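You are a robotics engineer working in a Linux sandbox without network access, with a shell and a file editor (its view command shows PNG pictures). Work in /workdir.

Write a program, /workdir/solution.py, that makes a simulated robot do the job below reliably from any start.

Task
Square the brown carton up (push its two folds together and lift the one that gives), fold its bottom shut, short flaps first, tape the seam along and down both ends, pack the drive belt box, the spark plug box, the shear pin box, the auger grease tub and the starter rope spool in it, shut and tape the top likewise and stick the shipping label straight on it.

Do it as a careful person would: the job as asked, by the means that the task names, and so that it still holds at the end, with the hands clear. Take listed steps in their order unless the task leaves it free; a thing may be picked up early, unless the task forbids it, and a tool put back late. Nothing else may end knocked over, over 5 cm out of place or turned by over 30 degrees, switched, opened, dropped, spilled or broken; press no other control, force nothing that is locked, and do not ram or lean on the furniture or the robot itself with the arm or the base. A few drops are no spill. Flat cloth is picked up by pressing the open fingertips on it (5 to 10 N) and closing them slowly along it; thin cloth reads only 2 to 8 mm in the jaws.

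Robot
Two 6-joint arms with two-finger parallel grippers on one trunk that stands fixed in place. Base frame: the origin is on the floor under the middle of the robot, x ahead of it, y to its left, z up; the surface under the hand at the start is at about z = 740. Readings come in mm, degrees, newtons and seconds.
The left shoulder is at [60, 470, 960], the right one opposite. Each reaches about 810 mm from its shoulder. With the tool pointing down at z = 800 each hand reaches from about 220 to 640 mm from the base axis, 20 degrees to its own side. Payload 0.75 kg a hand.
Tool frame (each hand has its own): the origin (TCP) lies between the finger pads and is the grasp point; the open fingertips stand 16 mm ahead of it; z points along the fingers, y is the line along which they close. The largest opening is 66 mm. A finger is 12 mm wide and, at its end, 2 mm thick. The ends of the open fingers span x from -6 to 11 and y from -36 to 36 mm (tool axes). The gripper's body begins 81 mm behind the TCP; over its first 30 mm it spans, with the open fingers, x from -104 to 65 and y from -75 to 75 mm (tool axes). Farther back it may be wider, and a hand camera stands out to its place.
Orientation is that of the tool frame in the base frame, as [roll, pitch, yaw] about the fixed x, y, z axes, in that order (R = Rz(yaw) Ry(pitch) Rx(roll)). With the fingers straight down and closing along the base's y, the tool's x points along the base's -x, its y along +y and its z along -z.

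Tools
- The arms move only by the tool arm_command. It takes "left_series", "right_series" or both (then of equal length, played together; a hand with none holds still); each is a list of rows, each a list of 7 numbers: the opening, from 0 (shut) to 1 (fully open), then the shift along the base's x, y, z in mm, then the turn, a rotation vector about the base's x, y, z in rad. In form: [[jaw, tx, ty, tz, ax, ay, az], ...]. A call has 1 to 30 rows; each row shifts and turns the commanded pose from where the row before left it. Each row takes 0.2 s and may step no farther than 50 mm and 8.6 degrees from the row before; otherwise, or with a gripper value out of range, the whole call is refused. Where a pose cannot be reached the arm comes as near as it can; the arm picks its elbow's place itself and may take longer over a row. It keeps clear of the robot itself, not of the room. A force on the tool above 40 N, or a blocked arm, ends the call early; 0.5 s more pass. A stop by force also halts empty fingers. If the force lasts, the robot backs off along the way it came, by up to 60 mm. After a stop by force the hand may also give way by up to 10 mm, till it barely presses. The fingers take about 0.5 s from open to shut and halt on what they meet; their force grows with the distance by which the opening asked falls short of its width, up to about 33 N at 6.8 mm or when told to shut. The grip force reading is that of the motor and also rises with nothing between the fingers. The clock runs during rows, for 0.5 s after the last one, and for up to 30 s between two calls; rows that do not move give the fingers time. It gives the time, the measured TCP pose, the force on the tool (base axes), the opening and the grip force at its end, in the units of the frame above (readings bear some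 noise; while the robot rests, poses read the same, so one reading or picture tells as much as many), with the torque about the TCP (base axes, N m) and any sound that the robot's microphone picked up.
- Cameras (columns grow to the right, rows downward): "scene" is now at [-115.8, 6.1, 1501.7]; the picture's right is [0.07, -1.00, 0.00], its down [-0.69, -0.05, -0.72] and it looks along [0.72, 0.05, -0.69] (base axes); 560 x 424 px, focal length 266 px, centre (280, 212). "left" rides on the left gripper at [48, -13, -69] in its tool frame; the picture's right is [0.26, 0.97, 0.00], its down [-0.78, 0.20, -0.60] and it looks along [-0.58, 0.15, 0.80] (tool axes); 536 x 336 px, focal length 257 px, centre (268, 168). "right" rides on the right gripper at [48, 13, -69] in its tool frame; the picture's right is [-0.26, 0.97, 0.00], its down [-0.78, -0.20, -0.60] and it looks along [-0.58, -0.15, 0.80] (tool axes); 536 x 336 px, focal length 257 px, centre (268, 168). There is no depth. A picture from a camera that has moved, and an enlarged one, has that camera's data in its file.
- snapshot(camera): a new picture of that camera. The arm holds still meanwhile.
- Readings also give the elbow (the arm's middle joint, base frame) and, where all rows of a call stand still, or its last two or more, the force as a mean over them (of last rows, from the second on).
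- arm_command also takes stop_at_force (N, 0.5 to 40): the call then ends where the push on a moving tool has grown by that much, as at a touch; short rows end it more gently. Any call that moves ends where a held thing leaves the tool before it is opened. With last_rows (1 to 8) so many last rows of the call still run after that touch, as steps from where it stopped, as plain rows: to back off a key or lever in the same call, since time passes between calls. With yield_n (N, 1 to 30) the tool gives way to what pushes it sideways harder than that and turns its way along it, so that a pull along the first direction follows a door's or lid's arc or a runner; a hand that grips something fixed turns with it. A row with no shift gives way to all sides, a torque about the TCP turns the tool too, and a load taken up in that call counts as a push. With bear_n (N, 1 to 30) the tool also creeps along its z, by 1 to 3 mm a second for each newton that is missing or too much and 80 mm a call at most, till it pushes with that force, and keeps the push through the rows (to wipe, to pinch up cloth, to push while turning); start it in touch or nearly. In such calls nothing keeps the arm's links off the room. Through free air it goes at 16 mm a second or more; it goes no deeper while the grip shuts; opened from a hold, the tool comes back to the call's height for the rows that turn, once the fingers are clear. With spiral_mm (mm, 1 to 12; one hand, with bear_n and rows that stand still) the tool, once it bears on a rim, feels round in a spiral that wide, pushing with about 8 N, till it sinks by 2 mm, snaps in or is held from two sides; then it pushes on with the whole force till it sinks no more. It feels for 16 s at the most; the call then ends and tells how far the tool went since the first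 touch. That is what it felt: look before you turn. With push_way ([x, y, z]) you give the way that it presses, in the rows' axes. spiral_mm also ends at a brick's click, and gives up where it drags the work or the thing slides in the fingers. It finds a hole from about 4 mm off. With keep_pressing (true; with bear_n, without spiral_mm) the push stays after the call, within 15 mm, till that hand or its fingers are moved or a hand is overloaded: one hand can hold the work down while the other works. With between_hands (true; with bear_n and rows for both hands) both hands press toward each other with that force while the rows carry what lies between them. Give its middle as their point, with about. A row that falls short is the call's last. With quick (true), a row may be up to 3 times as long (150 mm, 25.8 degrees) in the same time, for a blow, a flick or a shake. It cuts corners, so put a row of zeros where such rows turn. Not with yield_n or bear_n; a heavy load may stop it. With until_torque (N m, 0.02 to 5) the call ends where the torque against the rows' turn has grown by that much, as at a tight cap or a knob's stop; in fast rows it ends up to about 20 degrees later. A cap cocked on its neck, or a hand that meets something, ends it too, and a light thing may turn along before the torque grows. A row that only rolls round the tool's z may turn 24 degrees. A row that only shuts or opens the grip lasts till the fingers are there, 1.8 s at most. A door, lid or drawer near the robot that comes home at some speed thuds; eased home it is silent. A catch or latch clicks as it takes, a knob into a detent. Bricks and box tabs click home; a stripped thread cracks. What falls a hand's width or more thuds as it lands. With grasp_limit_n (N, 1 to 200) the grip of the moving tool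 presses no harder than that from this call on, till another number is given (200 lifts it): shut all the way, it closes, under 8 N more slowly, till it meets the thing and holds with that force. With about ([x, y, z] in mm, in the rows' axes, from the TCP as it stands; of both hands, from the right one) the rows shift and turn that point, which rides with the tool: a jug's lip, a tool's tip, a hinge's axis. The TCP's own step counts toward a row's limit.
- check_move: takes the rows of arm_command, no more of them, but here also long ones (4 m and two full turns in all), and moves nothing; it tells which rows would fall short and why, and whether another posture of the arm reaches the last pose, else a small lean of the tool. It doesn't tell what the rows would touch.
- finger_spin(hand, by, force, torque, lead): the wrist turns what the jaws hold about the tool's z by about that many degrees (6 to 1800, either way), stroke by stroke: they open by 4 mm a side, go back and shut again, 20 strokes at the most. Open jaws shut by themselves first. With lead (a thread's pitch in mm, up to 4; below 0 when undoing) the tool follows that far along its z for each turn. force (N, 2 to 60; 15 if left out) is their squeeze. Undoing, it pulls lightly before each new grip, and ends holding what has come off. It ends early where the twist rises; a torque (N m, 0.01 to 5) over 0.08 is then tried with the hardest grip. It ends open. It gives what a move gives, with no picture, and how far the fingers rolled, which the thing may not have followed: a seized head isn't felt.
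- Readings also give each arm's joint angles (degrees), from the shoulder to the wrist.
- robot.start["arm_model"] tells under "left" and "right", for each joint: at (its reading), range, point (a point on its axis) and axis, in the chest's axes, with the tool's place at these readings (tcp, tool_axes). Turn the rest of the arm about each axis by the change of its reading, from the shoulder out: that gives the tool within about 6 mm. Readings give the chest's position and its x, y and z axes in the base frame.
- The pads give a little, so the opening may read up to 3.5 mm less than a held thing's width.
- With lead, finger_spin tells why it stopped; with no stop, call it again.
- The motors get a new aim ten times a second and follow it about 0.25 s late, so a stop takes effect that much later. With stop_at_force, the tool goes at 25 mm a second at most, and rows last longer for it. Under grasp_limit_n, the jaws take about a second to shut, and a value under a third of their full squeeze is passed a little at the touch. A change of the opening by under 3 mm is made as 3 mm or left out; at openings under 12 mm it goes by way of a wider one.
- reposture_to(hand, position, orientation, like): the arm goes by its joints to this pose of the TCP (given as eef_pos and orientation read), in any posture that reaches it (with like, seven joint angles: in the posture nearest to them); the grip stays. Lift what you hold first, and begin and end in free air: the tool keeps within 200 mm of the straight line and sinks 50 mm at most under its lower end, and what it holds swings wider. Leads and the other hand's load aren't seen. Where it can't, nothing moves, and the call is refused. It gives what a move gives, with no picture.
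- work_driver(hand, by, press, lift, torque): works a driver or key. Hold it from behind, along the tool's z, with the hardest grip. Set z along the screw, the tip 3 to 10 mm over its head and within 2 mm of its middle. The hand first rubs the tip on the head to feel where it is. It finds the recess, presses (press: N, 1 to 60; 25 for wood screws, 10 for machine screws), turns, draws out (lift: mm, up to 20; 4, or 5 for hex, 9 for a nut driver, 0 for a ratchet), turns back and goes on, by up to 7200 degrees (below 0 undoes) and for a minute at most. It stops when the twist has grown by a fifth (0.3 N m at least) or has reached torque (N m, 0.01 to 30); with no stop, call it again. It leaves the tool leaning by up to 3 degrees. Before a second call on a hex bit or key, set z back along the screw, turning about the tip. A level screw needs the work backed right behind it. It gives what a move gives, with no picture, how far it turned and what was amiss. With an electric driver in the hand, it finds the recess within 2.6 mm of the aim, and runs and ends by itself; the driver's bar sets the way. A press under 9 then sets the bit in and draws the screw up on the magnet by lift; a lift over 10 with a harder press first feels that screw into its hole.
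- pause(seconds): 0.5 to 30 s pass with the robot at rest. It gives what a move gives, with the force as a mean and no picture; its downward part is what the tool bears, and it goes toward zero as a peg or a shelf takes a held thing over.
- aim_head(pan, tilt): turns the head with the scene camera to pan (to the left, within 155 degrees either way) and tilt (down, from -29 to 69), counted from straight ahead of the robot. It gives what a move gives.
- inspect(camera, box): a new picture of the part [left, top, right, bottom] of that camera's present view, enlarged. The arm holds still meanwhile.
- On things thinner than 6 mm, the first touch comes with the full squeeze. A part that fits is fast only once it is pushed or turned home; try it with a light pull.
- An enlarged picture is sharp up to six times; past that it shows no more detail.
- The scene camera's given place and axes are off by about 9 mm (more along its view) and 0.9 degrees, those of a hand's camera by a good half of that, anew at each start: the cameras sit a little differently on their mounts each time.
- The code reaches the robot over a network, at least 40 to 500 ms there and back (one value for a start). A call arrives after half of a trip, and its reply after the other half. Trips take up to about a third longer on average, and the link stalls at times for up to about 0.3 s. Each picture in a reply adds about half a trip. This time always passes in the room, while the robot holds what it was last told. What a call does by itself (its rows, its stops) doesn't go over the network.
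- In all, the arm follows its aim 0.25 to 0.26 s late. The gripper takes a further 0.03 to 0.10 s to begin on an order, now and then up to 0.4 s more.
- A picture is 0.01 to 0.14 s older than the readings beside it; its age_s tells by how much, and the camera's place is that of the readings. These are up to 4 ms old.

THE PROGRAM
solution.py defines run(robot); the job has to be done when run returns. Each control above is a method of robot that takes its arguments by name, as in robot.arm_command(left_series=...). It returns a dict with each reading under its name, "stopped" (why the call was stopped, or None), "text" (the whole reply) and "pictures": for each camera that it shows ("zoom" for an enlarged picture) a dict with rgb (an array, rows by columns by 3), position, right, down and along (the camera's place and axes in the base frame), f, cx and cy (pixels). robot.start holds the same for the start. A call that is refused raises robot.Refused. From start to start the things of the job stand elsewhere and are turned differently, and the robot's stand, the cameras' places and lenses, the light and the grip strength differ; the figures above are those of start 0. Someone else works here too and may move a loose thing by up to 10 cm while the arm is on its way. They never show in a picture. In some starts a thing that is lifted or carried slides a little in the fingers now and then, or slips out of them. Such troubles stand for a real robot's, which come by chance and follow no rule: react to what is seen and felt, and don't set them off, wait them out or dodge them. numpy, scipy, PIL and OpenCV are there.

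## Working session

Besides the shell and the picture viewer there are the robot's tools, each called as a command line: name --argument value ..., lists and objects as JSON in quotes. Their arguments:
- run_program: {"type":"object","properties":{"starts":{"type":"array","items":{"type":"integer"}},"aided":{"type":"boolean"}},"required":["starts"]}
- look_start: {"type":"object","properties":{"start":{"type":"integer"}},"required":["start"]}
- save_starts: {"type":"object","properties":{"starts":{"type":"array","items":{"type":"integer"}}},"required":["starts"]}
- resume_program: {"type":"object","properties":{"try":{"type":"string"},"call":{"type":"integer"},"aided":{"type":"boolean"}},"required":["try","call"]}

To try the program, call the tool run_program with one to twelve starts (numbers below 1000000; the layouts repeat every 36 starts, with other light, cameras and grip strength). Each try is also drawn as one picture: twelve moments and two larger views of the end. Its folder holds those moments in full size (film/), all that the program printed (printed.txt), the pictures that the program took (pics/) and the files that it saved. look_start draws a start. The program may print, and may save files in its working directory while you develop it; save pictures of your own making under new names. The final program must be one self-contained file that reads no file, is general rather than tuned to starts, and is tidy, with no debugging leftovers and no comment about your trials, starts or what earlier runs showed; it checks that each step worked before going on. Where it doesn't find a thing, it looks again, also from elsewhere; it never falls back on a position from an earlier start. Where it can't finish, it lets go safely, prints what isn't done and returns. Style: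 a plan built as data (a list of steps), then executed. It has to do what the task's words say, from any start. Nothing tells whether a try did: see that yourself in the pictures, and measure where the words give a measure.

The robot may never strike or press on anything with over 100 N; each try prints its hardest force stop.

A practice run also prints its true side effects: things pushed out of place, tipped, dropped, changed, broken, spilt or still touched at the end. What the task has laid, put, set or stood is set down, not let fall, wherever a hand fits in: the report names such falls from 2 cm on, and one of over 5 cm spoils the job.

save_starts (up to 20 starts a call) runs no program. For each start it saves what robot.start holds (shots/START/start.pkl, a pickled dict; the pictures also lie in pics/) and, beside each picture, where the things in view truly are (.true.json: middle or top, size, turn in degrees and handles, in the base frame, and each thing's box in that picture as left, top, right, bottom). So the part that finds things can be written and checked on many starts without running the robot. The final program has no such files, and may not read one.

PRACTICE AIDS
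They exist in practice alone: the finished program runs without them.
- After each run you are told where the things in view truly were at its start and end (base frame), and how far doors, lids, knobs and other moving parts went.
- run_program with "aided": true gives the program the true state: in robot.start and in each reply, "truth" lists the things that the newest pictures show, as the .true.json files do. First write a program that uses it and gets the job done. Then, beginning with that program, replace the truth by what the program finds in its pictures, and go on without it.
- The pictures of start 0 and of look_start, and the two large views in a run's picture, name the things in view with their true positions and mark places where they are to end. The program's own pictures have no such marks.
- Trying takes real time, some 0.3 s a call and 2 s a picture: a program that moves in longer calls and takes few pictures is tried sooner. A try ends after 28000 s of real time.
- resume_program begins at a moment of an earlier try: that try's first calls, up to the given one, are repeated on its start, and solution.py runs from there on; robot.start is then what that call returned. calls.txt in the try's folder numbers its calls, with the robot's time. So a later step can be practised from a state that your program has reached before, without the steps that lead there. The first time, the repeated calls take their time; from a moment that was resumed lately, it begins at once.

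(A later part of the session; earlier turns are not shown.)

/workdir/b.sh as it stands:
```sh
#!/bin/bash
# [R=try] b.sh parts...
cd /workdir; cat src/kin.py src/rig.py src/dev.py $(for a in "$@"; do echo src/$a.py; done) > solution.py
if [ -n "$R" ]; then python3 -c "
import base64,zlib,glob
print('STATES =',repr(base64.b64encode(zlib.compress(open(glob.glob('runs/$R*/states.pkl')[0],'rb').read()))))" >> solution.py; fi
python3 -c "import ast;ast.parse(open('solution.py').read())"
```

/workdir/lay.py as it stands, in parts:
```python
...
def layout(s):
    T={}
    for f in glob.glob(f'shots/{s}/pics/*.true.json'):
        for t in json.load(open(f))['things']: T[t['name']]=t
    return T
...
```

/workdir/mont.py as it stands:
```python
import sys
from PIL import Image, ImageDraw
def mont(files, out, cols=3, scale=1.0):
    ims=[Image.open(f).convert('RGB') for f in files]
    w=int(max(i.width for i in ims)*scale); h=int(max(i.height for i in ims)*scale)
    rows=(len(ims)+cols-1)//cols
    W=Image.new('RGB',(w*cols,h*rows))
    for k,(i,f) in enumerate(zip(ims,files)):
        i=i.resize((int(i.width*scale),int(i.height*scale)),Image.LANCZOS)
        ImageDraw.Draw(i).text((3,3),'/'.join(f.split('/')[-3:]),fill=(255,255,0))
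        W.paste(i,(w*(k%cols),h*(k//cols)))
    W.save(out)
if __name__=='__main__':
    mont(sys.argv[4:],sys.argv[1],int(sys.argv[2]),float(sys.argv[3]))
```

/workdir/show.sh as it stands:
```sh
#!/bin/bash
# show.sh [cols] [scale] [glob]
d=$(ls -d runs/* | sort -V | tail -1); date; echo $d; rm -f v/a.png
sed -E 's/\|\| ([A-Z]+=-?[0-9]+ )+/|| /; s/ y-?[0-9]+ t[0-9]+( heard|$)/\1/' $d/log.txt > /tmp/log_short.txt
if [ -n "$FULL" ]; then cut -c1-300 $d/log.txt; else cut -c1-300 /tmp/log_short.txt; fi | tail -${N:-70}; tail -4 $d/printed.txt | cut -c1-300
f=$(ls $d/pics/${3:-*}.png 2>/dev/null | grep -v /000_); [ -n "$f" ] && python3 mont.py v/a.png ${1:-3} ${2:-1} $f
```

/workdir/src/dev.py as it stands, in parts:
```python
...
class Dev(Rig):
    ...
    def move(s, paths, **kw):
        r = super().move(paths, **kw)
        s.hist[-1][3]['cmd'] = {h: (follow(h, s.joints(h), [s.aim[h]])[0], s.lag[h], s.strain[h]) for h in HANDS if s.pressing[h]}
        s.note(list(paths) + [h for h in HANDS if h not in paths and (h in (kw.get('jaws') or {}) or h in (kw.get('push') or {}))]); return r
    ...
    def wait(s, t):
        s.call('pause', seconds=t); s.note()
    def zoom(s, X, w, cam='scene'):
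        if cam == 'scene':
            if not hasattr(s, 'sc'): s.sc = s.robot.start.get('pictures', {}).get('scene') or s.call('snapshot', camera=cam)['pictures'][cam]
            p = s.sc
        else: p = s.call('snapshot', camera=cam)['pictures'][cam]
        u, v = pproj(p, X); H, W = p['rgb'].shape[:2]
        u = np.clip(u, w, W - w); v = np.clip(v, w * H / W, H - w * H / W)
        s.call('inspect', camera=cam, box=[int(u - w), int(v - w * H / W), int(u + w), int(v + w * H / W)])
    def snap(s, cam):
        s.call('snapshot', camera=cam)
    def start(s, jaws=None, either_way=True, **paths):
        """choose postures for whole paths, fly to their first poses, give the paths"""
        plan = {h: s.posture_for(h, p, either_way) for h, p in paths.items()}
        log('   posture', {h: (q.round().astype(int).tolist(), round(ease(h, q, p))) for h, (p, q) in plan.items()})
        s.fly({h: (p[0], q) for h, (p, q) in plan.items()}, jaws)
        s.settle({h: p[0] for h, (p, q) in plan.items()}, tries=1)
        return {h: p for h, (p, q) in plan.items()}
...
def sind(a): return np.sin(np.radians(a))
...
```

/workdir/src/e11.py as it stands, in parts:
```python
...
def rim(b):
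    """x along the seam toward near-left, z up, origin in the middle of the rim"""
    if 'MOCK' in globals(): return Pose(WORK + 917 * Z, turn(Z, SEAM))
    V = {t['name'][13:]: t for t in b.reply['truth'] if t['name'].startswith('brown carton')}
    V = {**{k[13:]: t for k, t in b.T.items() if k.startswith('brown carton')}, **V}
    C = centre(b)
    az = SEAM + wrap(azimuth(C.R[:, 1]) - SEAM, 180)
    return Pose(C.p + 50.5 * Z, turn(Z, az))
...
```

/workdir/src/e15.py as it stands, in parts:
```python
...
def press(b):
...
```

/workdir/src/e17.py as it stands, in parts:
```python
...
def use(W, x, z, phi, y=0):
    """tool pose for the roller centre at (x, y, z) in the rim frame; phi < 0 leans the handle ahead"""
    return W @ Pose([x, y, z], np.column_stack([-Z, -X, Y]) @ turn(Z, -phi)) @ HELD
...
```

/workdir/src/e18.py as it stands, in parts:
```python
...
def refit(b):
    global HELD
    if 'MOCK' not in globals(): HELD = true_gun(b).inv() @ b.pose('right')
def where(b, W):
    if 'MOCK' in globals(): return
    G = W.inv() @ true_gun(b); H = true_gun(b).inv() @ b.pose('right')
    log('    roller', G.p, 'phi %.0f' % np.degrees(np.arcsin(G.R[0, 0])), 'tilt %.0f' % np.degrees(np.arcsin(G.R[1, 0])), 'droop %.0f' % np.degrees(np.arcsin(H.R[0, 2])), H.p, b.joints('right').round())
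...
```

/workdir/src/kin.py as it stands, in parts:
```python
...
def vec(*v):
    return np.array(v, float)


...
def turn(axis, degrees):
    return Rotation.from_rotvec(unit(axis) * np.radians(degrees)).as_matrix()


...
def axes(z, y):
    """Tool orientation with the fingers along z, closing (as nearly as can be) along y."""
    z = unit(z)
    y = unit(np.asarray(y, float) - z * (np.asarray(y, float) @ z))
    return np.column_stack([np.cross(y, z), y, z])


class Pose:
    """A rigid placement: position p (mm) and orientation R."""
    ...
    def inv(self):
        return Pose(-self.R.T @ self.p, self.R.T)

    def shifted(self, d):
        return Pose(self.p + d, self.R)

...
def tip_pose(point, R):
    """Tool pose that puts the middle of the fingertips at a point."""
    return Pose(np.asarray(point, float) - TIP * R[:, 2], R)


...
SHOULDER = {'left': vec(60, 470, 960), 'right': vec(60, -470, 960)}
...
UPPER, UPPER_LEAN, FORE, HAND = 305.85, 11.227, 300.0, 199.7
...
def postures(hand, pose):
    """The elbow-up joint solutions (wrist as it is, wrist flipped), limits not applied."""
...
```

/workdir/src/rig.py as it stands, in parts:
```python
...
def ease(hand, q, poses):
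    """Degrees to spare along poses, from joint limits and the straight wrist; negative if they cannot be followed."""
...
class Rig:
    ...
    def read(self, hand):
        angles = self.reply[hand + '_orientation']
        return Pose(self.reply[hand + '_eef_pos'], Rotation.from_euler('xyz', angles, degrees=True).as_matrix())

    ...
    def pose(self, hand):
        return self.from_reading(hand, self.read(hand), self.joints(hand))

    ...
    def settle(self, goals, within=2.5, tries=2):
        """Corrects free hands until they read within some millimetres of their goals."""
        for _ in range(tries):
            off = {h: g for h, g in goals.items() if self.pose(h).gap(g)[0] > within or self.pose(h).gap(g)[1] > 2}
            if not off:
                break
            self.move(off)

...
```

View /workdir/v/a.png

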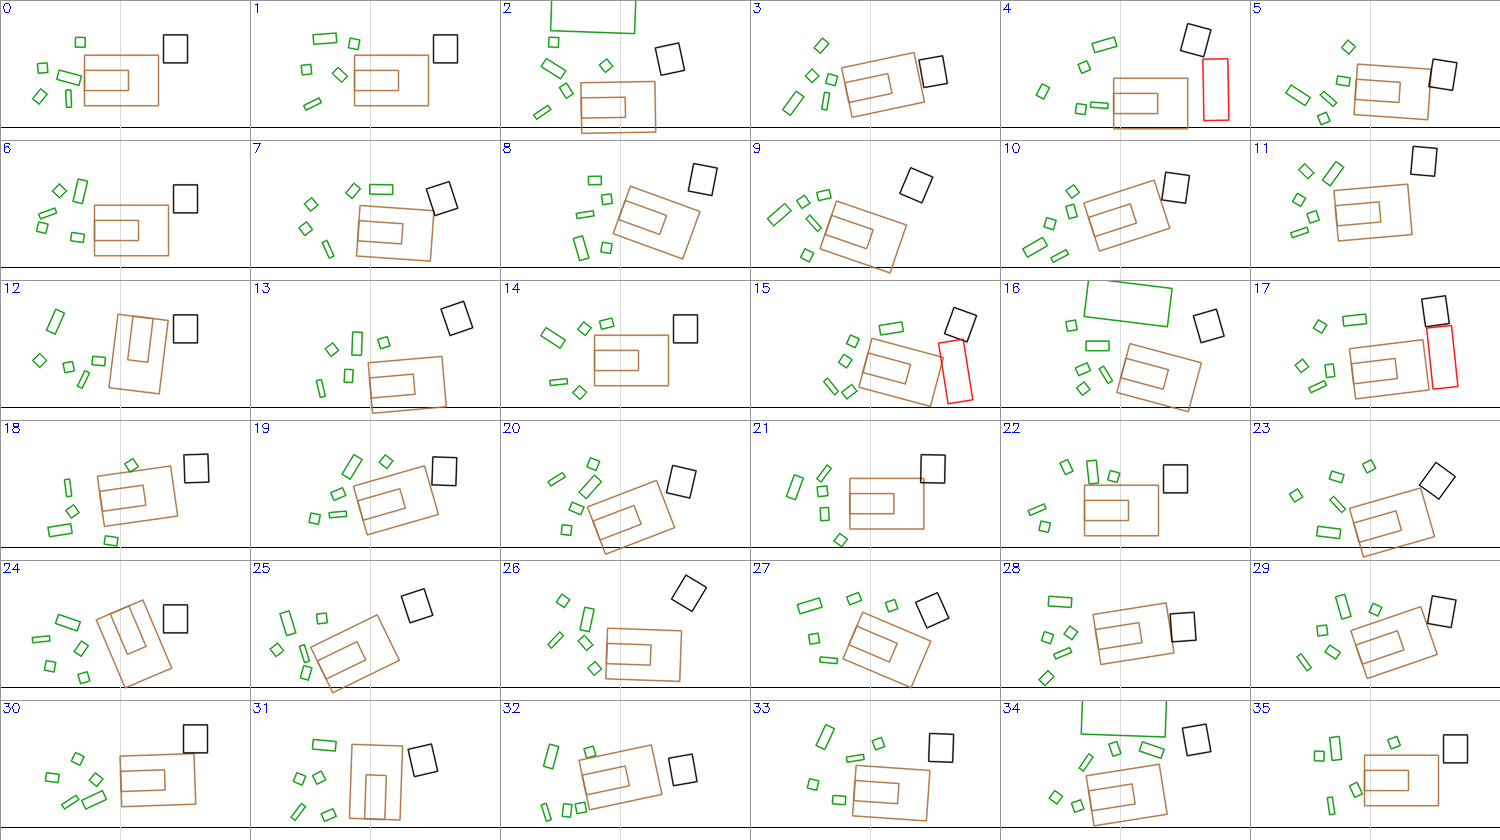

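```bash
cd /workdir && cat > scan3.py <<'EOF'
exec(open('src/kin.py').read()); exec(open('src/rig.py').read())
from lay import layout
cosd=lambda a:np.cos(np.radians(a)); sind=lambda a:np.sin(np.radians(a))
def held(a,d): return Pose([a-146.6,33.5,-9.4],axes(X*sind(d)-Z*cosd(d),-Y))
def gunp(W,x,z,phi): return W@Pose([x,0,z],np.column_stack([-Z,-X,Y])@turn(Z,-phi))
L=125.2
keys=[(-L-15,-38,56),(-L,0,56),(-100,14,30),(0,14,0),(100,14,-38),(L,0,-56),(L,-40,-56),(L+8,-40,-54)]
def reach(c,m,H):
    r=[]
    for z in (917,847):
        W=Pose([*c,z],turn(Z,m)); P=[gunp(W,*k)@H for k in keys]
        qs=postures('right',P[0])
        r.append(max([ease('right',q,P) for q in qs],default=-180))
    return min(r)
def feeder_gap(c,m,T):
    l=T['shipping label']; F=Pose([*l['centre'][:2],0],turn(Z,l['yaw']+90)).inv()
    G=gunp(Pose([*c,847],turn(Z,m)),-L-15,-40,56)
    pts=F@(G@np.array([[-105+54*cosd(t),60+54*sind(t),w] for t in range(0,360,15) for w in(-29,0,29)]))
    d=np.c_[np.maximum(np.maximum(-57-pts[:,0],pts[:,0]-86),0),np.maximum(abs(pts[:,1])-60,0),np.maximum(pts[:,2]-816,0)]
    return np.linalg.norm(d,axis=1).min()
if __name__=='__main__':
  TT=[layout(s) for s in range(36)]
  for a,d in((-45,43),(-55,51)):
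    print('grip',a,d)
    for c in ((345,30),(345,0),(345,-30),(345,-60),(345,-90),(380,0),(380,-30),(380,-60),(380,-90),(420,-30),(420,-60)):
        o=''
        for m in range(130,171,8):
            g=np.array([feeder_gap(c,m,T) for T in TT])
            o+=f'  {m}:{max(-99,round(reach(c,m,held(a,d)))):3d}/{(g<15).sum():2d}'
        print(c,o)
EOF
python3 scan3.py
```

```text
grip -45 43
(345, 30)   130:-99/10  138:-99/ 8  146:-99/ 3  154:-99/ 0  162:-99/ 0  170:-99/ 0
(345, 0)   130:-99/18  138:-99/ 8  146:  5/ 4  154:-99/ 2  162:-99/ 0  170:-99/ 0
(345, -30)   130:-99/21  138:-99/17  146: 11/ 9  154:-99/ 4  162:-99/ 1  170:-99/ 0
(345, -60)   130:-99/25  138: 16/23  146: 12/15  154:-99/ 9  162:-99/ 3  170:-99/ 1
(345, -90)   130:-99/28  138: 21/30  146: 12/23  154:-99/15  162:-99/ 8  170:-99/ 3
(380, 0)   130:-99/16  138:-99/ 9  146:-99/ 3  154:-99/ 1  162:-99/ 0  170:-99/ 0
(380, -30)   130:-99/23  138:-99/15  146:-99/10  154:-99/ 4  162:-99/ 1  170:-99/ 0
(380, -60)   130:-99/29  138: 16/24  146:-99/15  154:-99/ 9  162:-99/ 2  170:-99/ 0
(380, -90)   130:-99/31  138: 17/30  146: -7/20  154:-99/15  162:-99/ 7  170:-99/ 2
(420, -30)   130:-99/21  138:-99/15  146:-99/ 7  154:-99/ 3  162:-99/ 0  170:-99/ 0
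(420, -60)   130:-99/30  138:  5/18  146:-99/14  154:-99/ 6  162:-99/ 1  170:-99/ 0
grip -55 51
(345, 30)   130:-99/10  138:-99/ 8  146:-99/ 3  154:-99/ 0  162:-99/ 0  170:-99/ 0
(345, 0)   130:-99/18  138:-99/ 8  146:-99/ 4  154:-99/ 2  162:-99/ 0  170:-99/ 0
(345, -30)   130:-99/21  138:-99/17  146:-99/ 9  154:-99/ 4  162:-99/ 1  170:-99/ 0
(345, -60)   130:-99/25  138:-99/23  146:-99/15  154:-99/ 9  162:-99/ 3  170:-99/ 1
(345, -90)   130:-99/28  138:  9/30  146:  0/23  154:-99/15  162:-99/ 8  170:-99/ 3
(380, 0)   130:-99/16  138:-99/ 9  146:-99/ 3  154:-99/ 1  162:-99/ 0  170:-99/ 0
(380, -30)   130:-99/23  138:-99/15  146:-99/10  154:-99/ 4  162:-99/ 1  170:-99/ 0
(380, -60)   130:-99/29  138:-99/24  146:-99/15  154:-99/ 9  162:-99/ 2  170:-99/ 0
(380, -90)   130:-99/31  138: 10/30  146:-99/20  154:-99/15  162:-99/ 7  170:-99/ 2
(420, -30)   130:-99/21  138:-99/15  146:-99/ 7  154:-99/ 3  162:-99/ 0  170:-99/ 0
(420, -60)   130:-99/30  138:-99/18  146:-99/14  154:-99/ 6  162:-99/ 1  170:-99/ 0
```

```bash
cd /workdir && cat > scan4.py <<'EOF'
exec(open('scan3.py').read().split("if __name__")[0])
def margin(c,m,H,keys):
    r=[];dm=[];mast=[]
    for z in (917,847):
        W=Pose([*c,z],turn(Z,m)); P=[gunp(W,*k)@H for k in keys]
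        ws=np.array([p.p-HAND*p.R[:,2] for p in P])
        dm.append(np.linalg.norm(ws-SHOULDER['right'],axis=1).max()); mast.append(np.hypot(ws[:,0]+214,ws[:,1]+12).min())
        r.append(max([ease('right',q,P) for q in postures('right',P[0])],default=-180))
    return min(r),604-max(dm),min(mast)
A=[(-L-15,-38,57),(-L,0,57),(-105,14,35),(-60,14,15),(-20,14,10)]
B=[(-20,14,-15),(40,14,-25),(100,14,-38),(L,0,-57),(L,-42,-57),(L+12,-42,-55)]
TT=[layout(s) for s in range(36)]
H=held(-52,49)
print('A: reach mm / layouts with feeder < 20')
for c in ((320,100),(320,60),(320,20),(350,100),(350,60),(350,20),(350,-20),(380,100),(380,60),(380,20)):
    o=''
    for m in range(95,160,10):
        g=np.array([feeder_gap(c,m,T) for T in TT]); e,d,_=margin(c,m,H,A)
        corner=c[0]-113*abs(cosd(m))-78*abs(sind(m))
        o+=f'  {m}:{round(d) if e>8 else -1:4d}/{(g<20).sum():2d}{"*" if corner<203 else " "}'
    print(c,o)
print('B: reach mm / mast')
for c in ((345,30),(345,-10),(345,-50),(345,-90),(380,30),(380,-10),(380,-50),(380,-90),(420,30),(420,-10),(420,-50),(420,-90)):
    o=''
    for m in range(135,190,10):
        e,d,ma=margin(c,m,H,B)
        o+=f'  {m}:{round(d) if e>8 else -1:4d}/{round(ma):3d}'
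    print(c,o)
EOF
python3 scan4.py
```

```text
A: reach mm / layouts with feeder < 20
(320, 100)   95:  -1/ 0   105:  -1/ 1   115:  50/ 1*  125:  45/ 0*  135:  35/ 0*  145:  -1/ 0*  155:  -1/ 0*
(320, 60)   95:  -1/ 1   105:  -1/ 4   115:  79/ 5*  125:  74/ 8*  135:  63/ 4*  145:  -1/ 1*  155:  -1/ 0*
(320, 20)   95:  -1/ 3   105: 107/ 5   115: 107/10*  125: 101/15*  135:  89/10*  145:  23/ 4*  155:  -1/ 0*
(350, 100)   95:  -1/ 0   105:  -1/ 4   115:  38/ 4   125:  32/ 2   135:  21/ 1   145:  -1/ 0   155:  -1/ 0 
(350, 60)   95:  -1/ 3   105:  68/ 8   115:  67/12   125:  60/ 8   135:  48/ 4   145:  -1/ 1   155:  -1/ 0 
(350, 20)   95:  -1/ 4   105:  96/11   115:  94/18   125:  86/18   135:  68/ 8   145:  -1/ 4   155:  -1/ 0 
(350, -20)   95:  -1/ 4   105: 123/12   115: 119/22   125: 111/23   135:  73/18   145:  -1/ 9   155:  -1/ 3 
(380, 100)   95:  -1/ 2   105:  27/ 5   115:  25/ 6   125:  18/ 3   135:   6/ 1   145:  -1/ 0   155:  -1/ 0 
(380, 60)   95:  -1/ 6   105:  56/10   115:  53/13   125:  45/ 8   135:  31/ 4   145:  -1/ 1   155:  -1/ 0 
(380, 20)   95:  -1/ 7   105:  83/17   115:  80/18   125:  71/18   135:  38/ 9   145:  -1/ 3   155:  -1/ 1 
B: reach mm / mast
(345, 30)   135:  -1/305  145:  -1/235  155:   4/175  165:  55/140  175:  54/152  185:  49/202
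(345, -10)   135:  -1/275  145:  -1/207  155:  41/155  165:  83/138  175:  81/168  185:  75/227
(345, -50)   135:  -1/247  145:  16/184  155:  78/143  165: 109/146  175: 106/191  185: 100/256
(345, -90)   135:  -1/223  145:  53/167  155: 114/142  165: 133/165  175: 129/219  185: 122/288
(380, 30)   135:  -1/328  145:  -1/260  155:  11/204  165:  40/175  175:  38/186  185:  32/232
(380, -10)   135:  -1/300  145:  -1/235  155:  48/187  165:  67/173  175:  64/199  185:  57/254
(380, -50)   135:  -1/275  145:  22/215  155:  86/178  165:  93/180  175:  89/219  185:  81/280
(380, -90)   135:  -1/253  145:  59/201  155: 117/177  165: 116/195  175: 111/244  185: 102/309
(420, 30)   135:  -1/357  145:  -1/291  155:  16/239  165:  21/214  175:  18/225  185:  10/268
(420, -10)   135:  -1/331  145:  -1/269  155:  48/225  165:  47/212  175:  43/236  185:  35/287
(420, -50)   135:  -1/308  145:  26/252  155:  73/218  165:  72/218  175:  67/253  185:  58/310
(420, -90)   135:  -1/289  145:  64/239  155:  97/217  165:  94/231  175:  88/275  185:  78/337
```

```bash
cd /workdir && cat > scan5.py <<'EOF'
exec(open('scan3.py').read().split("if __name__")[0])
def margin(c,m,H,keys,z):
    W=Pose([*c,z],turn(Z,m)); P=[gunp(W,*k)@H for k in keys]
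    ws=np.array([p.p-HAND*p.R[:,2] for p in P]); d=604-np.linalg.norm(ws-SHOULDER['right'],axis=1).max()
    if d<10: return -1
    e=max([ease('right',q,P) for q in postures('right',P[0])],default=-180)
    return d if e>8 else -1
A=[(-L-15,-38,57),(-L,0,57),(-105,14,35),(-60,14,22),(-20,14,18)]
B=[(-20,14,-15),(40,14,-25),(100,14,-38),(L,0,-57),(L,-42,-57),(L+12,-42,-55)]
TT=[layout(s) for s in range(36)]
H=held(-52,49)
G=[(x,y,m) for x in (330,345,360,380) for y in range(-100,161,20) for m in range(110,161,5)]
MA={g:min(margin(g[:2],g[2],H,A,847), g[0]-113*abs(cosd(g[2]))-78*abs(sind(g[2]))-193+20) for g in G}
MB={g:margin(g[:2],g[2],H,B,847) for g in G}
for s,T in enumerate(TT):
    sc={g:min(v,feeder_gap(g[:2],g[2],T)+10) for g,v in MA.items() if v>15}
    ok=[g for g in sc if sc[g]>=35]
    b=max(sc,key=sc.get); near=min(ok,key=lambda g:g[1]-2*g[2]) if ok else None
    print(s,b,round(sc[b]),near,near and round(MB[near]),end=' | ' if s%2==0 else '\n')
EOF
python3 scan5.py
```

```text
0 (360, 140, 110) 73 (330, -100, 115) -1 | 1 (380, 80, 110) 95 (345, -60, 140) 12
2 (345, 160, 110) 60 (330, -100, 110) -1 | 3 (380, 120, 110) 77 (345, -20, 140) -1
4 (380, 60, 110) 95 (345, -100, 120) -1 | 5 (380, 100, 110) 94 (360, -100, 140) 53
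6 (380, 100, 120) 81 (345, 0, 140) -1 | 7 (380, 80, 110) 95 (345, -20, 140) -1
8 (380, 20, 110) 95 (345, -80, 140) 31 | 9 (360, -100, 110) 67 (345, -100, 120) -1
10 (360, 140, 110) 73 (330, -100, 115) -1 | 11 (380, -100, 110) 95 (345, -100, 140) 51
12 (380, 100, 110) 82 (330, -100, 110) -1 | 13 (380, -20, 110) 95 (345, -100, 140) 51
14 (380, 100, 110) 82 (330, -100, 110) -1 | 15 (380, 0, 110) 95 (345, -100, 140) 51
16 (380, -20, 110) 95 (345, -100, 140) 51 | 17 (380, -100, 110) 95 (345, -100, 130) -1
18 (380, 60, 110) 95 (345, -60, 140) 12 | 19 (380, 80, 110) 95 (345, -60, 140) 12
20 (360, 140, 110) 73 (345, 0, 140) -1 | 21 (380, 120, 110) 79 (330, -100, 110) -1
22 (360, 140, 115) 68 (345, 40, 140) -1 | 23 (380, 120, 110) 79 (345, -40, 140) -1
24 (360, 140, 115) 68 (345, 40, 140) -1 | 25 (360, -100, 110) 75 (345, -100, 120) -1
26 (380, 20, 110) 95 (345, -100, 120) -1 | 27 (380, 100, 115) 86 (330, -100, 115) -1
28 (380, 120, 110) 79 (345, 0, 140) -1 | 29 (380, 100, 110) 94 (345, -40, 140) -1
30 (380, 60, 110) 95 (345, -100, 120) -1 | 31 (360, 140, 115) 64 (345, 80, 135) -1
32 (380, 120, 110) 76 (345, 0, 140) -1 | 33 (380, 100, 110) 94 (330, -100, 110) -1
34 (380, 40, 110) 95 (345, -80, 140) 31 | 35 (380, 20, 110) 95 (345, -100, 140) 51
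```

```bash
cd /workdir && cat > src/e20.py <<'EOF'
def run(robot):
    b = Dev(robot); b.wait(0.5)
    if 'MOCK' in globals():
        press(b); b.start(either_way=False, right=[use(rim(b), -175, 50, 0), use(rim(b), -125, -60, 0), use(rim(b), 0, 14, -10)])
    W = rim(b); m = W.R[:, 0]; L = 125.2
    b.move({}, push={'left': -20 * Z}, rest=1)
    refit(b); b.tag = 'beside'
    b.move({'right': use(W, -L - 15, -30, 57)}, step=15); refit(b); b.settle({'right': use(W, -L - 15, -30, 57)}); where(b, W)
    b.tag = 'touch'; b.move({'right': use(W, -L, -30, 57)}, step=5, push={'right': 11 * m}, rest=2); where(b, W)
    b.tag = 'up'; b.move({'right': use(W, -L, 8, 57)}, step=4, push={'right': 11 * m}); where(b, W)
    b.tag = 'corner'; b.move({'right': [use(W, -L + 3, 16, 50), use(W, -108, 18, 36)]}, step=4, push={'right': 1 * m}); where(b, W)
    for x, phi in ((-100, 32), (-60, 22), (-30, 15)):
        b.tag = f'along {x}'; b.move({'right': use(W, x, 13.6, phi)}, step=6, push={'right': -9 * Z + 2 * m}); where(b, W)
    b.snap('left')
    b.tag = 'left away'
    b.move({'left': [b.pose('left').shifted(10 * Z), b.pose('left').shifted(40 * Z + 40 * m)]}, step=8)
    R = axes(W.R[:, 1] * sind(50) - Z * cosd(50), m)
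    b.move({'left': b.pose('left').shifted(-120 * W.R[:, 1])}, jaws={'left': 0})
    P = b.start(left=[tip_pose(W @ vec(-20, -110, 50), R), tip_pose(W @ vec(-20, -55, 20), R), tip_pose(W @ vec(-20, -55, 4), R)])['left']
    b.tag = 'left hold'; b.move({'left': P[1:]}, step=12, push={'left': -15 * Z}, rest=2)
    for x, phi in ((20, -5), (60, -20), (105, -34)):
        b.tag = f'along {x}'; b.move({'right': use(W, x, 13.6, phi)}, step=6, push={'right': -9 * Z + 2 * m}); where(b, W)
    b.tag = 'edge'; b.move({'right': [use(W, 120, 13, -38), use(W, L + 4, 2, -40)]}, step=4, push={'right': -1 * Z}); where(b, W)
    b.move({'left': b.pose('left').shifted(25 * Z)})
    b.tag = 'nudge'; b.move({'right': [use(W, L + 4, -12, -42), use(W, L - 70, -12, -44)]}, step=6); W = rim(b); m = W.R[:, 0]; where(b, W)
    b.move({'left': b.pose('left').shifted(-25 * Z - 15 * m)}, step=8, push={'left': -22 * Z}, rest=1)
    for z in (-12, -28, -42):
        b.tag = f'down {z}'; b.move({'right': use(W, L, z, -58)}, step=4, push={'right': -13 * m}, rest=1); where(b, W)
    b.tag = 'off'; b.move({'right': use(W, L + 25, -45, -50)}, step=6); where(b, W)
    for x, z, phi in ((L + 30, -40, -25), (L + 30, 0, -15), (L + 30, 50, -10), (L - 10, 100, -10)):
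        b.tag = f'away {x} {z}'; b.move({'right': use(W, x, z, phi)}, step=10); where(b, W)
    b.move({'right': use(W, L - 100, 100, -10, y=150)}, step=20)
    b.zoom(W @ vec(L, 0, -20), 46)
EOF
R=048 ./b.sh e11 e15 e17 e18 e20; python3 mock.py 22 2>&1 | tail -4
```

```text
    raise Stuck(f'the {hand} hand cannot reach {np.round(pose.p)}')
<run_path>.Stuck: the right hand cannot reach [ 618. -206.  981.]

time 13 tags 2
```

resume_program --try "048_start22" --call 117 --aided true

```text
start 22: the program crashed; ended at 243 s after 23 calls; force stops 0; side effects: spares front bottom is still touched; spares gun is still touched; picture: runs/062_start22/film.png
truly, at the start (base frame, mm): drive belt box middle [562.0, 139.0, 753.0], turned -174.0 degrees; brown carton inside top [325.0, 70.0, 818.0], turned -90.0 degrees; spark plug box middle [374.0, 417.0, 752.0], turned 113.0 degrees; shear pin box middle [587.0, 270.0, 754.0], turned -155.0 degrees; auger grease tub middle [540.0, 34.0, 758.0], turned -16.0 degrees; starter rope spool middle [289.0, 379.0, 755.0], turned -103.0 degrees; shipping label middle [515.0, -275.0, 815.0], turned -90.0 degrees; brown carton back bottom flap middle [281.0, -80.0, 751.0], turned to 0.0 degrees (shut 90.0, open 0.0); brown carton back wall middle [370.0, -80.0, 751.0], turned to 178.0 degrees (shut 90.0, open 0.0); brown carton front bottom flap middle [281.0, 70.0, 742.0], turned to 0.0 degrees (shut 90.0, open 0.0); brown carton left bottom flap middle [285.0, 105.0, 748.0], turned to 0.0 degrees (shut 90.0, open 0.0); brown carton back top flap middle [459.0, -80.0, 751.0], turned to 0.0 degrees (shut 90.0, open 0.0); brown carton left wall middle [370.0, 105.0, 748.0], turned to 2.0 degrees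 (shut 90.0, open 0.0); brown carton front top flap middle [459.0, 70.0, 742.0], turned to 0.0 degrees (shut 90.0, open 0.0); brown carton left top flap middle [455.0, 105.0, 748.0], turned to 0.0 degrees (shut 90.0, open 0.0); label feeder middle [541.0, -275.0, 777.0], turned -90.0 degrees
truly, at the end (base frame, mm): brown carton middle [360.0, 85.0, 866.0], turned 135.0 degrees; drive belt box middle [562.0, 139.0, 753.0], turned -174.0 degrees; brown carton inside top [306.0, 31.0, 911.0], turned 135.0 degrees; spark plug box middle [374.0, 417.0, 752.0], turned 113.0 degrees; shear pin box middle [587.0, 270.0, 754.0], turned -155.0 degrees; starter rope spool middle [289.0, 379.0, 755.0], turned -103.0 degrees; shipping label middle [515.0, -275.0, 815.0], turned -90.0 degrees; brown carton left bottom flap middle [359.0, -24.0, 913.0], turned to 90.5 degrees (shut 90.0, open 0.0); brown carton left wall middle [387.0, -50.0, 866.0], turned to 91.7 degrees (shut 90.0, open 0.0); brown carton front bottom flap middle [334.0, 58.0, 917.0], turned to 90.4 degrees (shut 90.0, open 0.0); red tape gun middle [228.0, -8.0, 1025.0], turned -61.0 degrees; brown carton back bottom flap middle [275.0, -7.0, 943.0], turned to 46.6 degrees (shut 90.0, open 0.0); brown carton back wall middle [255.0, -27.0, 866.0], turned to 88.3 degrees (shut 90.0, open 0.0); brown carton right bottom flap middle [257.0, 82.0, 913.0], turned to 90.5 degrees (shut 90.0, open 0.0); brown carton back top flap middle [255.0, -27.0, 778.0], turned to -0.3 degrees (shut 90.0, open 0.0); brown carton right wall middle [229.0, 108.0, 867.0], turned to 91.7 degrees (shut 90.0, open 0.0)
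truly, parts that move: brown carton back bottom flap turns from 90 (shut) to 0 (open) degrees: 0 at the start, 0 to 87.6 on the way, 46.6 at the end; brown carton back wall turns from 90 (shut) to 0 (open) degrees: 178 at the start, 87.6 to 178 on the way, 88.3 at the end; brown carton front bottom flap turns from 90 (shut) to 0 (open) degrees: 0 at the start, 0 to 90.4 on the way, 90.4 at the end; brown carton left bottom flap turns from 90 (shut) to 0 (open) degrees: 0 at the start, 0 to 90.5 on the way, 90.5 at the end; brown carton back top flap turns from 90 (shut) to 0 (open) degrees: 0 at the start, -0.9 to 0 on the way, -0.3 at the end; brown carton left wall turns from 90 (shut) to 0 (open) degrees: 2 at the start, 2 to 92.4 on the way, 91.7 at the end; brown carton front top flap turns from 90 (shut) to 0 (open) degrees: 0 at the start, 0 to 0 on the way, 0 at the end; brown carton left top flap turns from 90 (shut) to 0 (open) degrees: 0 at the start, 0 to 0 on the way, 0 at the end
Traceback (most recent call last):
  File "solution.py", line 649, in run
    b.tag = f'down {z}'; b.move({'right': use(W, L, z, -58)}, step=4, push={'right': -13 * m}, rest=1); where(b, W)
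                         ~~~~~~^^^^^^^^^^^^^^^^^^^^^^^^^^^^^^^^^^^^^^^^^^^^^^^^^^^^^^^^^^^^^^^^^^^^^^^
  File "solution.py", line 356, in move
    r = super().move(paths, **kw)
  File "solution.py", line 271, in move
    plans = {h: self.rows(h, dense[h] + dense[h][-1:] * rest, push.get(h, np.zeros(3))) for h in paths}
                ~~~~~~~~~^^^^^^^^^^^^^^^^^^^^^^^^^^^^^^^^^^^^^^^^^^^^^^^^^^^^^^^^^^^^^^
  File "solution.py", line 250, in rows
    raise Stuck(f'the {hand} hand cannot reach {np.round(pose.p)}')
<run_path>.Stuck: the right hand cannot reach [ 172.  117. 1057.]
```

```bash
cd /workdir && ./show.sh 2 1 '*[mt]'
```

```text
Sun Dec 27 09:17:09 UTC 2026
runs/062_start22
state of 184.0
#0 t185 start || car 375 5 866 y143 t90 gun 510 -191 1085
#1 t186 start || car 375 5 866 y143 t90 gun 510 -191 1085
#2 t187 start |l 290 -27 941 e -3 5 7 F 1 -4 24 w65 || car 375 5 866 y143 t90 gun 509 -191 1085
#3 t190 beside |r 590 -249 970 e -5 -5 2 F -9 0 -4 w22 || car 376 6 866 y143 t90 gun 555 -233 927
#4 t191 beside |r 593 -242 963 e -1 1 0 F -10 -1 -5 w22 || car 376 6 866 y143 t90 gun 557 -227 922
    roller [-139.3   -0.1  -28.9] phi 57 tilt 0 droop 52 [-195.5   36.    -9.7] [  5.  51.  49.  64.  90. -33.]
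#5 t193 touch |r 580 -229 957 e -2 5 -6 F 13 -3 -4 w22 || car 376 6 866 y143 t90 gun 546 -216 914 heard: rip
    roller [-126.1    0.8  -44.9] phi 54 tilt 1 droop 51 [-195.3   36.3   -9.5] [  7.  49.  54.  64.  88. -36.]
#6 t196 up |r 580 -225 993 e -2 8 -8 F 4 -3 -7 w23 || car 376 6 866 y143 t90 gun 546 -214 948 heard: rip, rip
    roller [-126.5    0.3  -16. ] phi 52 tilt 1 droop 51 [-196.    36.2  -10.1] [  7.  48.  50.  64.  91. -31.]
#7 t201 corner |r 542 -200 1070 e 6 0 -3 F 10 1 -1 w22 || car 376 7 866 y143 t90 gun 523 -198 1014
    roller [-122.5   -0.6    5.1] phi 32 tilt 1 droop 51 [-197.6   34.7   -9.4] [ 14.  29.  60.  49.  80. -31.]
#8 t203 along -100 |r 531 -194 1058 e 9 -6 -20 F 12 -1 -1 w23 || car 376 7 866 y143 t90 gun 515 -197 1000 heard: rip
    roller [-126.3    7.1  -21.1] phi 26 tilt 3 droop 51 [-198.5   34.9   -8.9] [ 16.  26.  65.  45.  77. -33.]
#9 t206 along -60 |r 481 -156 1080 e 13 -8 -18 F 13 0 -1 w27 || car 376 7 866 y143 t90 gun 483 -173 1021
    roller [-125.9   15.1  -28.7] phi 7 tilt 5 droop 48 [-199.8   31.5   -8. ] [ 26.  16.  74.  34.  67. -30.]
#10 t208 along -30 |r 445 -128 1091 e 19 -11 -19 F 13 -2 -4 w29 || car 375 6 866 y143 t90 gun 457 -154 1033
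    roller [-122.8   22.1  -27.1] phi -5 tilt 7 droop 45 [-202.5   30.4   -8. ] [ 34.  10.  78.  23.  62. -24.]
#12 t211 left away |l 255 0 990 e -2 1 10 F 2 -6 -1 w66 || car 353 34 873 y141 t90 gun 437 -145 1034
#13 t212 left away |l 326 95 993 e -1 -1 2 F 3 -5 1 w0 || car 358 95 866 y141 t90 gun 428 -133 1028
   posture {'left': ([35, 44, 51, 50, 88, 85], 24)}
#14 t218 left away |l 419 31 972 e 2 1 -4 F -8 5 -1 w0 || car 358 95 867 y141 t90 gun 427 -133 1029
#15 t218 left away |l 418 30 971 e 0 0 -6 F 10 -6 0 w0
#16 t221 left hold |l 380 -10 918 e -5 5 -13 F 2 -2 8 w0 || car 356 84 866 y136 t90 gun 427 -133 1030
#17 t226 along 20 |r 345 -50 1117 e 12 -3 -12 F 2 -10 -6 w26 || car 357 85 866 y136 t90 gun 366 -92 1061
    roller [-50.1  27.6  -4.2] phi -19 tilt 7 droop 46 [-210.    30.4  -13.5] [ 60.   7.  77. -11.  62.   4.]
#18 t230 along 60 |r 256 15 1112 e -3 7 -15 F -1 -7 -7 w23 || car 358 86 866 y136 t90 gun 267 -35 1051 heard: snap
    roller [ 76.   55.4 -10.9] phi -14 tilt 14 droop 40 [-216.4   28.6  -15.5] [ 79.  15.  70. -32.  71.  21.]
#19 t233 along 105 |r 180 70 1097 e -6 7 -16 F 1 -8 -7 w22 || car 358 86 866 y136 t90 gun 206 13 1045
    roller [115.1  48.2 -16.8] phi -29 tilt 12 droop 42 [-218.6   28.7  -15.7] [ 92.  30.  51. -46.  86.  23.]
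#20 t237 edge |r 150 93 1094 e -2 4 2 F 1 -5 -4 w22 || car 358 86 866 y136 t90 gun 180 33 1046
    roller [133.7  44.7 -13.3] phi -34 tilt 11 droop 41 [-219.5   28.9  -15.2] [ 97.  39.  40. -52.  92.  22.]
#21 t238 edge |l 377 -10 934 e -1 1 -8 F 0 1 -1 w0 || car 358 85 866 y135 t90 gun 180 33 1046
#22 t241 nudge |r 199 56 1067 e -3 5 -4 F -2 8 -3 w22 || car 359 84 866 y135 t90 gun 227 -8 1025
    roller [-22.3 114.1 -28.4] phi -40 tilt 11 droop 36 [-219.5   29.8  -13.6] [ 92.  28.  64. -55.  81.  28.]
#23 t243 nudge |l 384 -20 917 e -5 1 5 F -7 5 24 w0 || car 360 85 866 y135 t90 gun 228 -8 1025
                ~~~~~~~~~^^^^^^^^^^^^^^^^^^^^^^^^^^^^^^^^^^^^^^^^^^^^^^^^^^^^^^^^^^^^^^
  File "solution.py", line 250, in rows
    raise Stuck(f'the {hand} hand cannot reach {np.round(pose.p)}')
<run_path>.Stuck: the right hand cannot reach [ 172.  117. 1057.]
```

View /workdir/v/a.png

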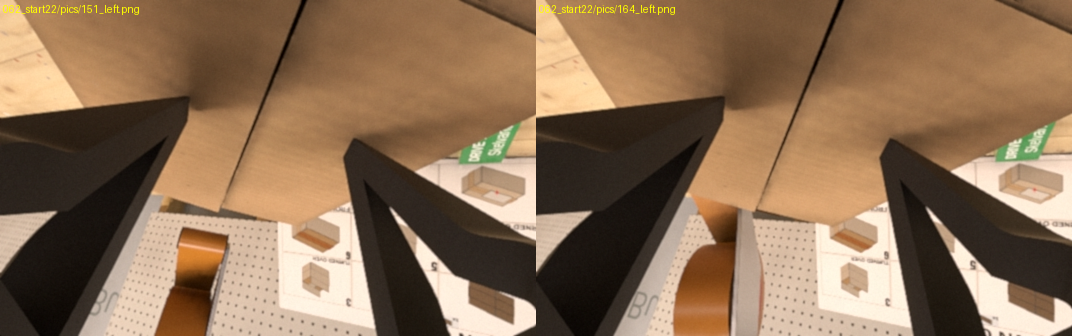

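```bash
cd /workdir; ls; ls src; wc -l src/*.py; cat b.sh show.sh
```

```text
b.sh
fr.py
jh.py
lay.py
mock.py
mont.py
ortho.py
pics
runs
scan2.py
scan3.py
scan4.py
scan5.py
scan_tape.py
shots
show.sh
showm.sh
solution.py
src
st.py
st2.py
start0
v
dev.py
e1.py
e10.py
e11.py
e12.py
e13.py
e14.py
e15.py
e16.py
e17.py
e18.py
e19.py
e2.py
e20.py
e21.py
e3.py
e4.py
e5.py
e6.py
e7.py
e8.py
e9.py
gun.py
kin.py
rig.py
x0.py
xbody.py
  102 src/dev.py
   20 src/e1.py
   42 src/e10.py
   69 src/e11.py
   19 src/e12.py
   25 src/e13.py
   31 src/e14.py
   25 src/e15.py
   28 src/e16.py
   50 src/e17.py
   50 src/e18.py
   20 src/e19.py
   17 src/e2.py
   33 src/e20.py
    8 src/e21.py
   23 src/e3.py
   20 src/e4.py
   18 src/e5.py
   10 src/e6.py
   65 src/e7.py
   21 src/e8.py
   29 src/e9.py
   14 src/gun.py
  153 src/kin.py
  172 src/rig.py
   65 src/x0.py
  124 src/xbody.py
 1253 total
#!/bin/bash
# [R=try] b.sh parts...
cd /workdir; cat src/kin.py src/rig.py src/dev.py $(for a in "$@"; do echo src/$a.py; done) > solution.py
if [ -n "$R" ]; then python3 -c "
import base64,zlib,glob
print('STATES =',repr(base64.b64encode(zlib.compress(open(glob.glob('runs/$R*/states.pkl')[0],'rb').read()))))" >> solution.py; fi
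python3 -c "import ast;ast.parse(open('solution.py').read())"
#!/bin/bash
# show.sh [cols] [scale] [glob]
d=$(ls -d runs/* | sort -V | tail -1); date; echo $d; rm -f v/a.png
sed -E 's/\|\| ([A-Z]+=-?[0-9]+ )+/|| /; s/ y-?[0-9]+ t[0-9]+( heard|$)/\1/' $d/log.txt > /tmp/log_short.txt
if [ -n "$FULL" ]; then cut -c1-300 $d/log.txt; else cut -c1-300 /tmp/log_short.txt; fi | tail -${N:-70}; tail -4 $d/printed.txt | cut -c1-300
f=$(ls $d/pics/${3:-*}.png 2>/dev/null | grep -v /000_); [ -n "$f" ] && python3 mont.py v/a.png ${1:-3} ${2:-1} $f
```

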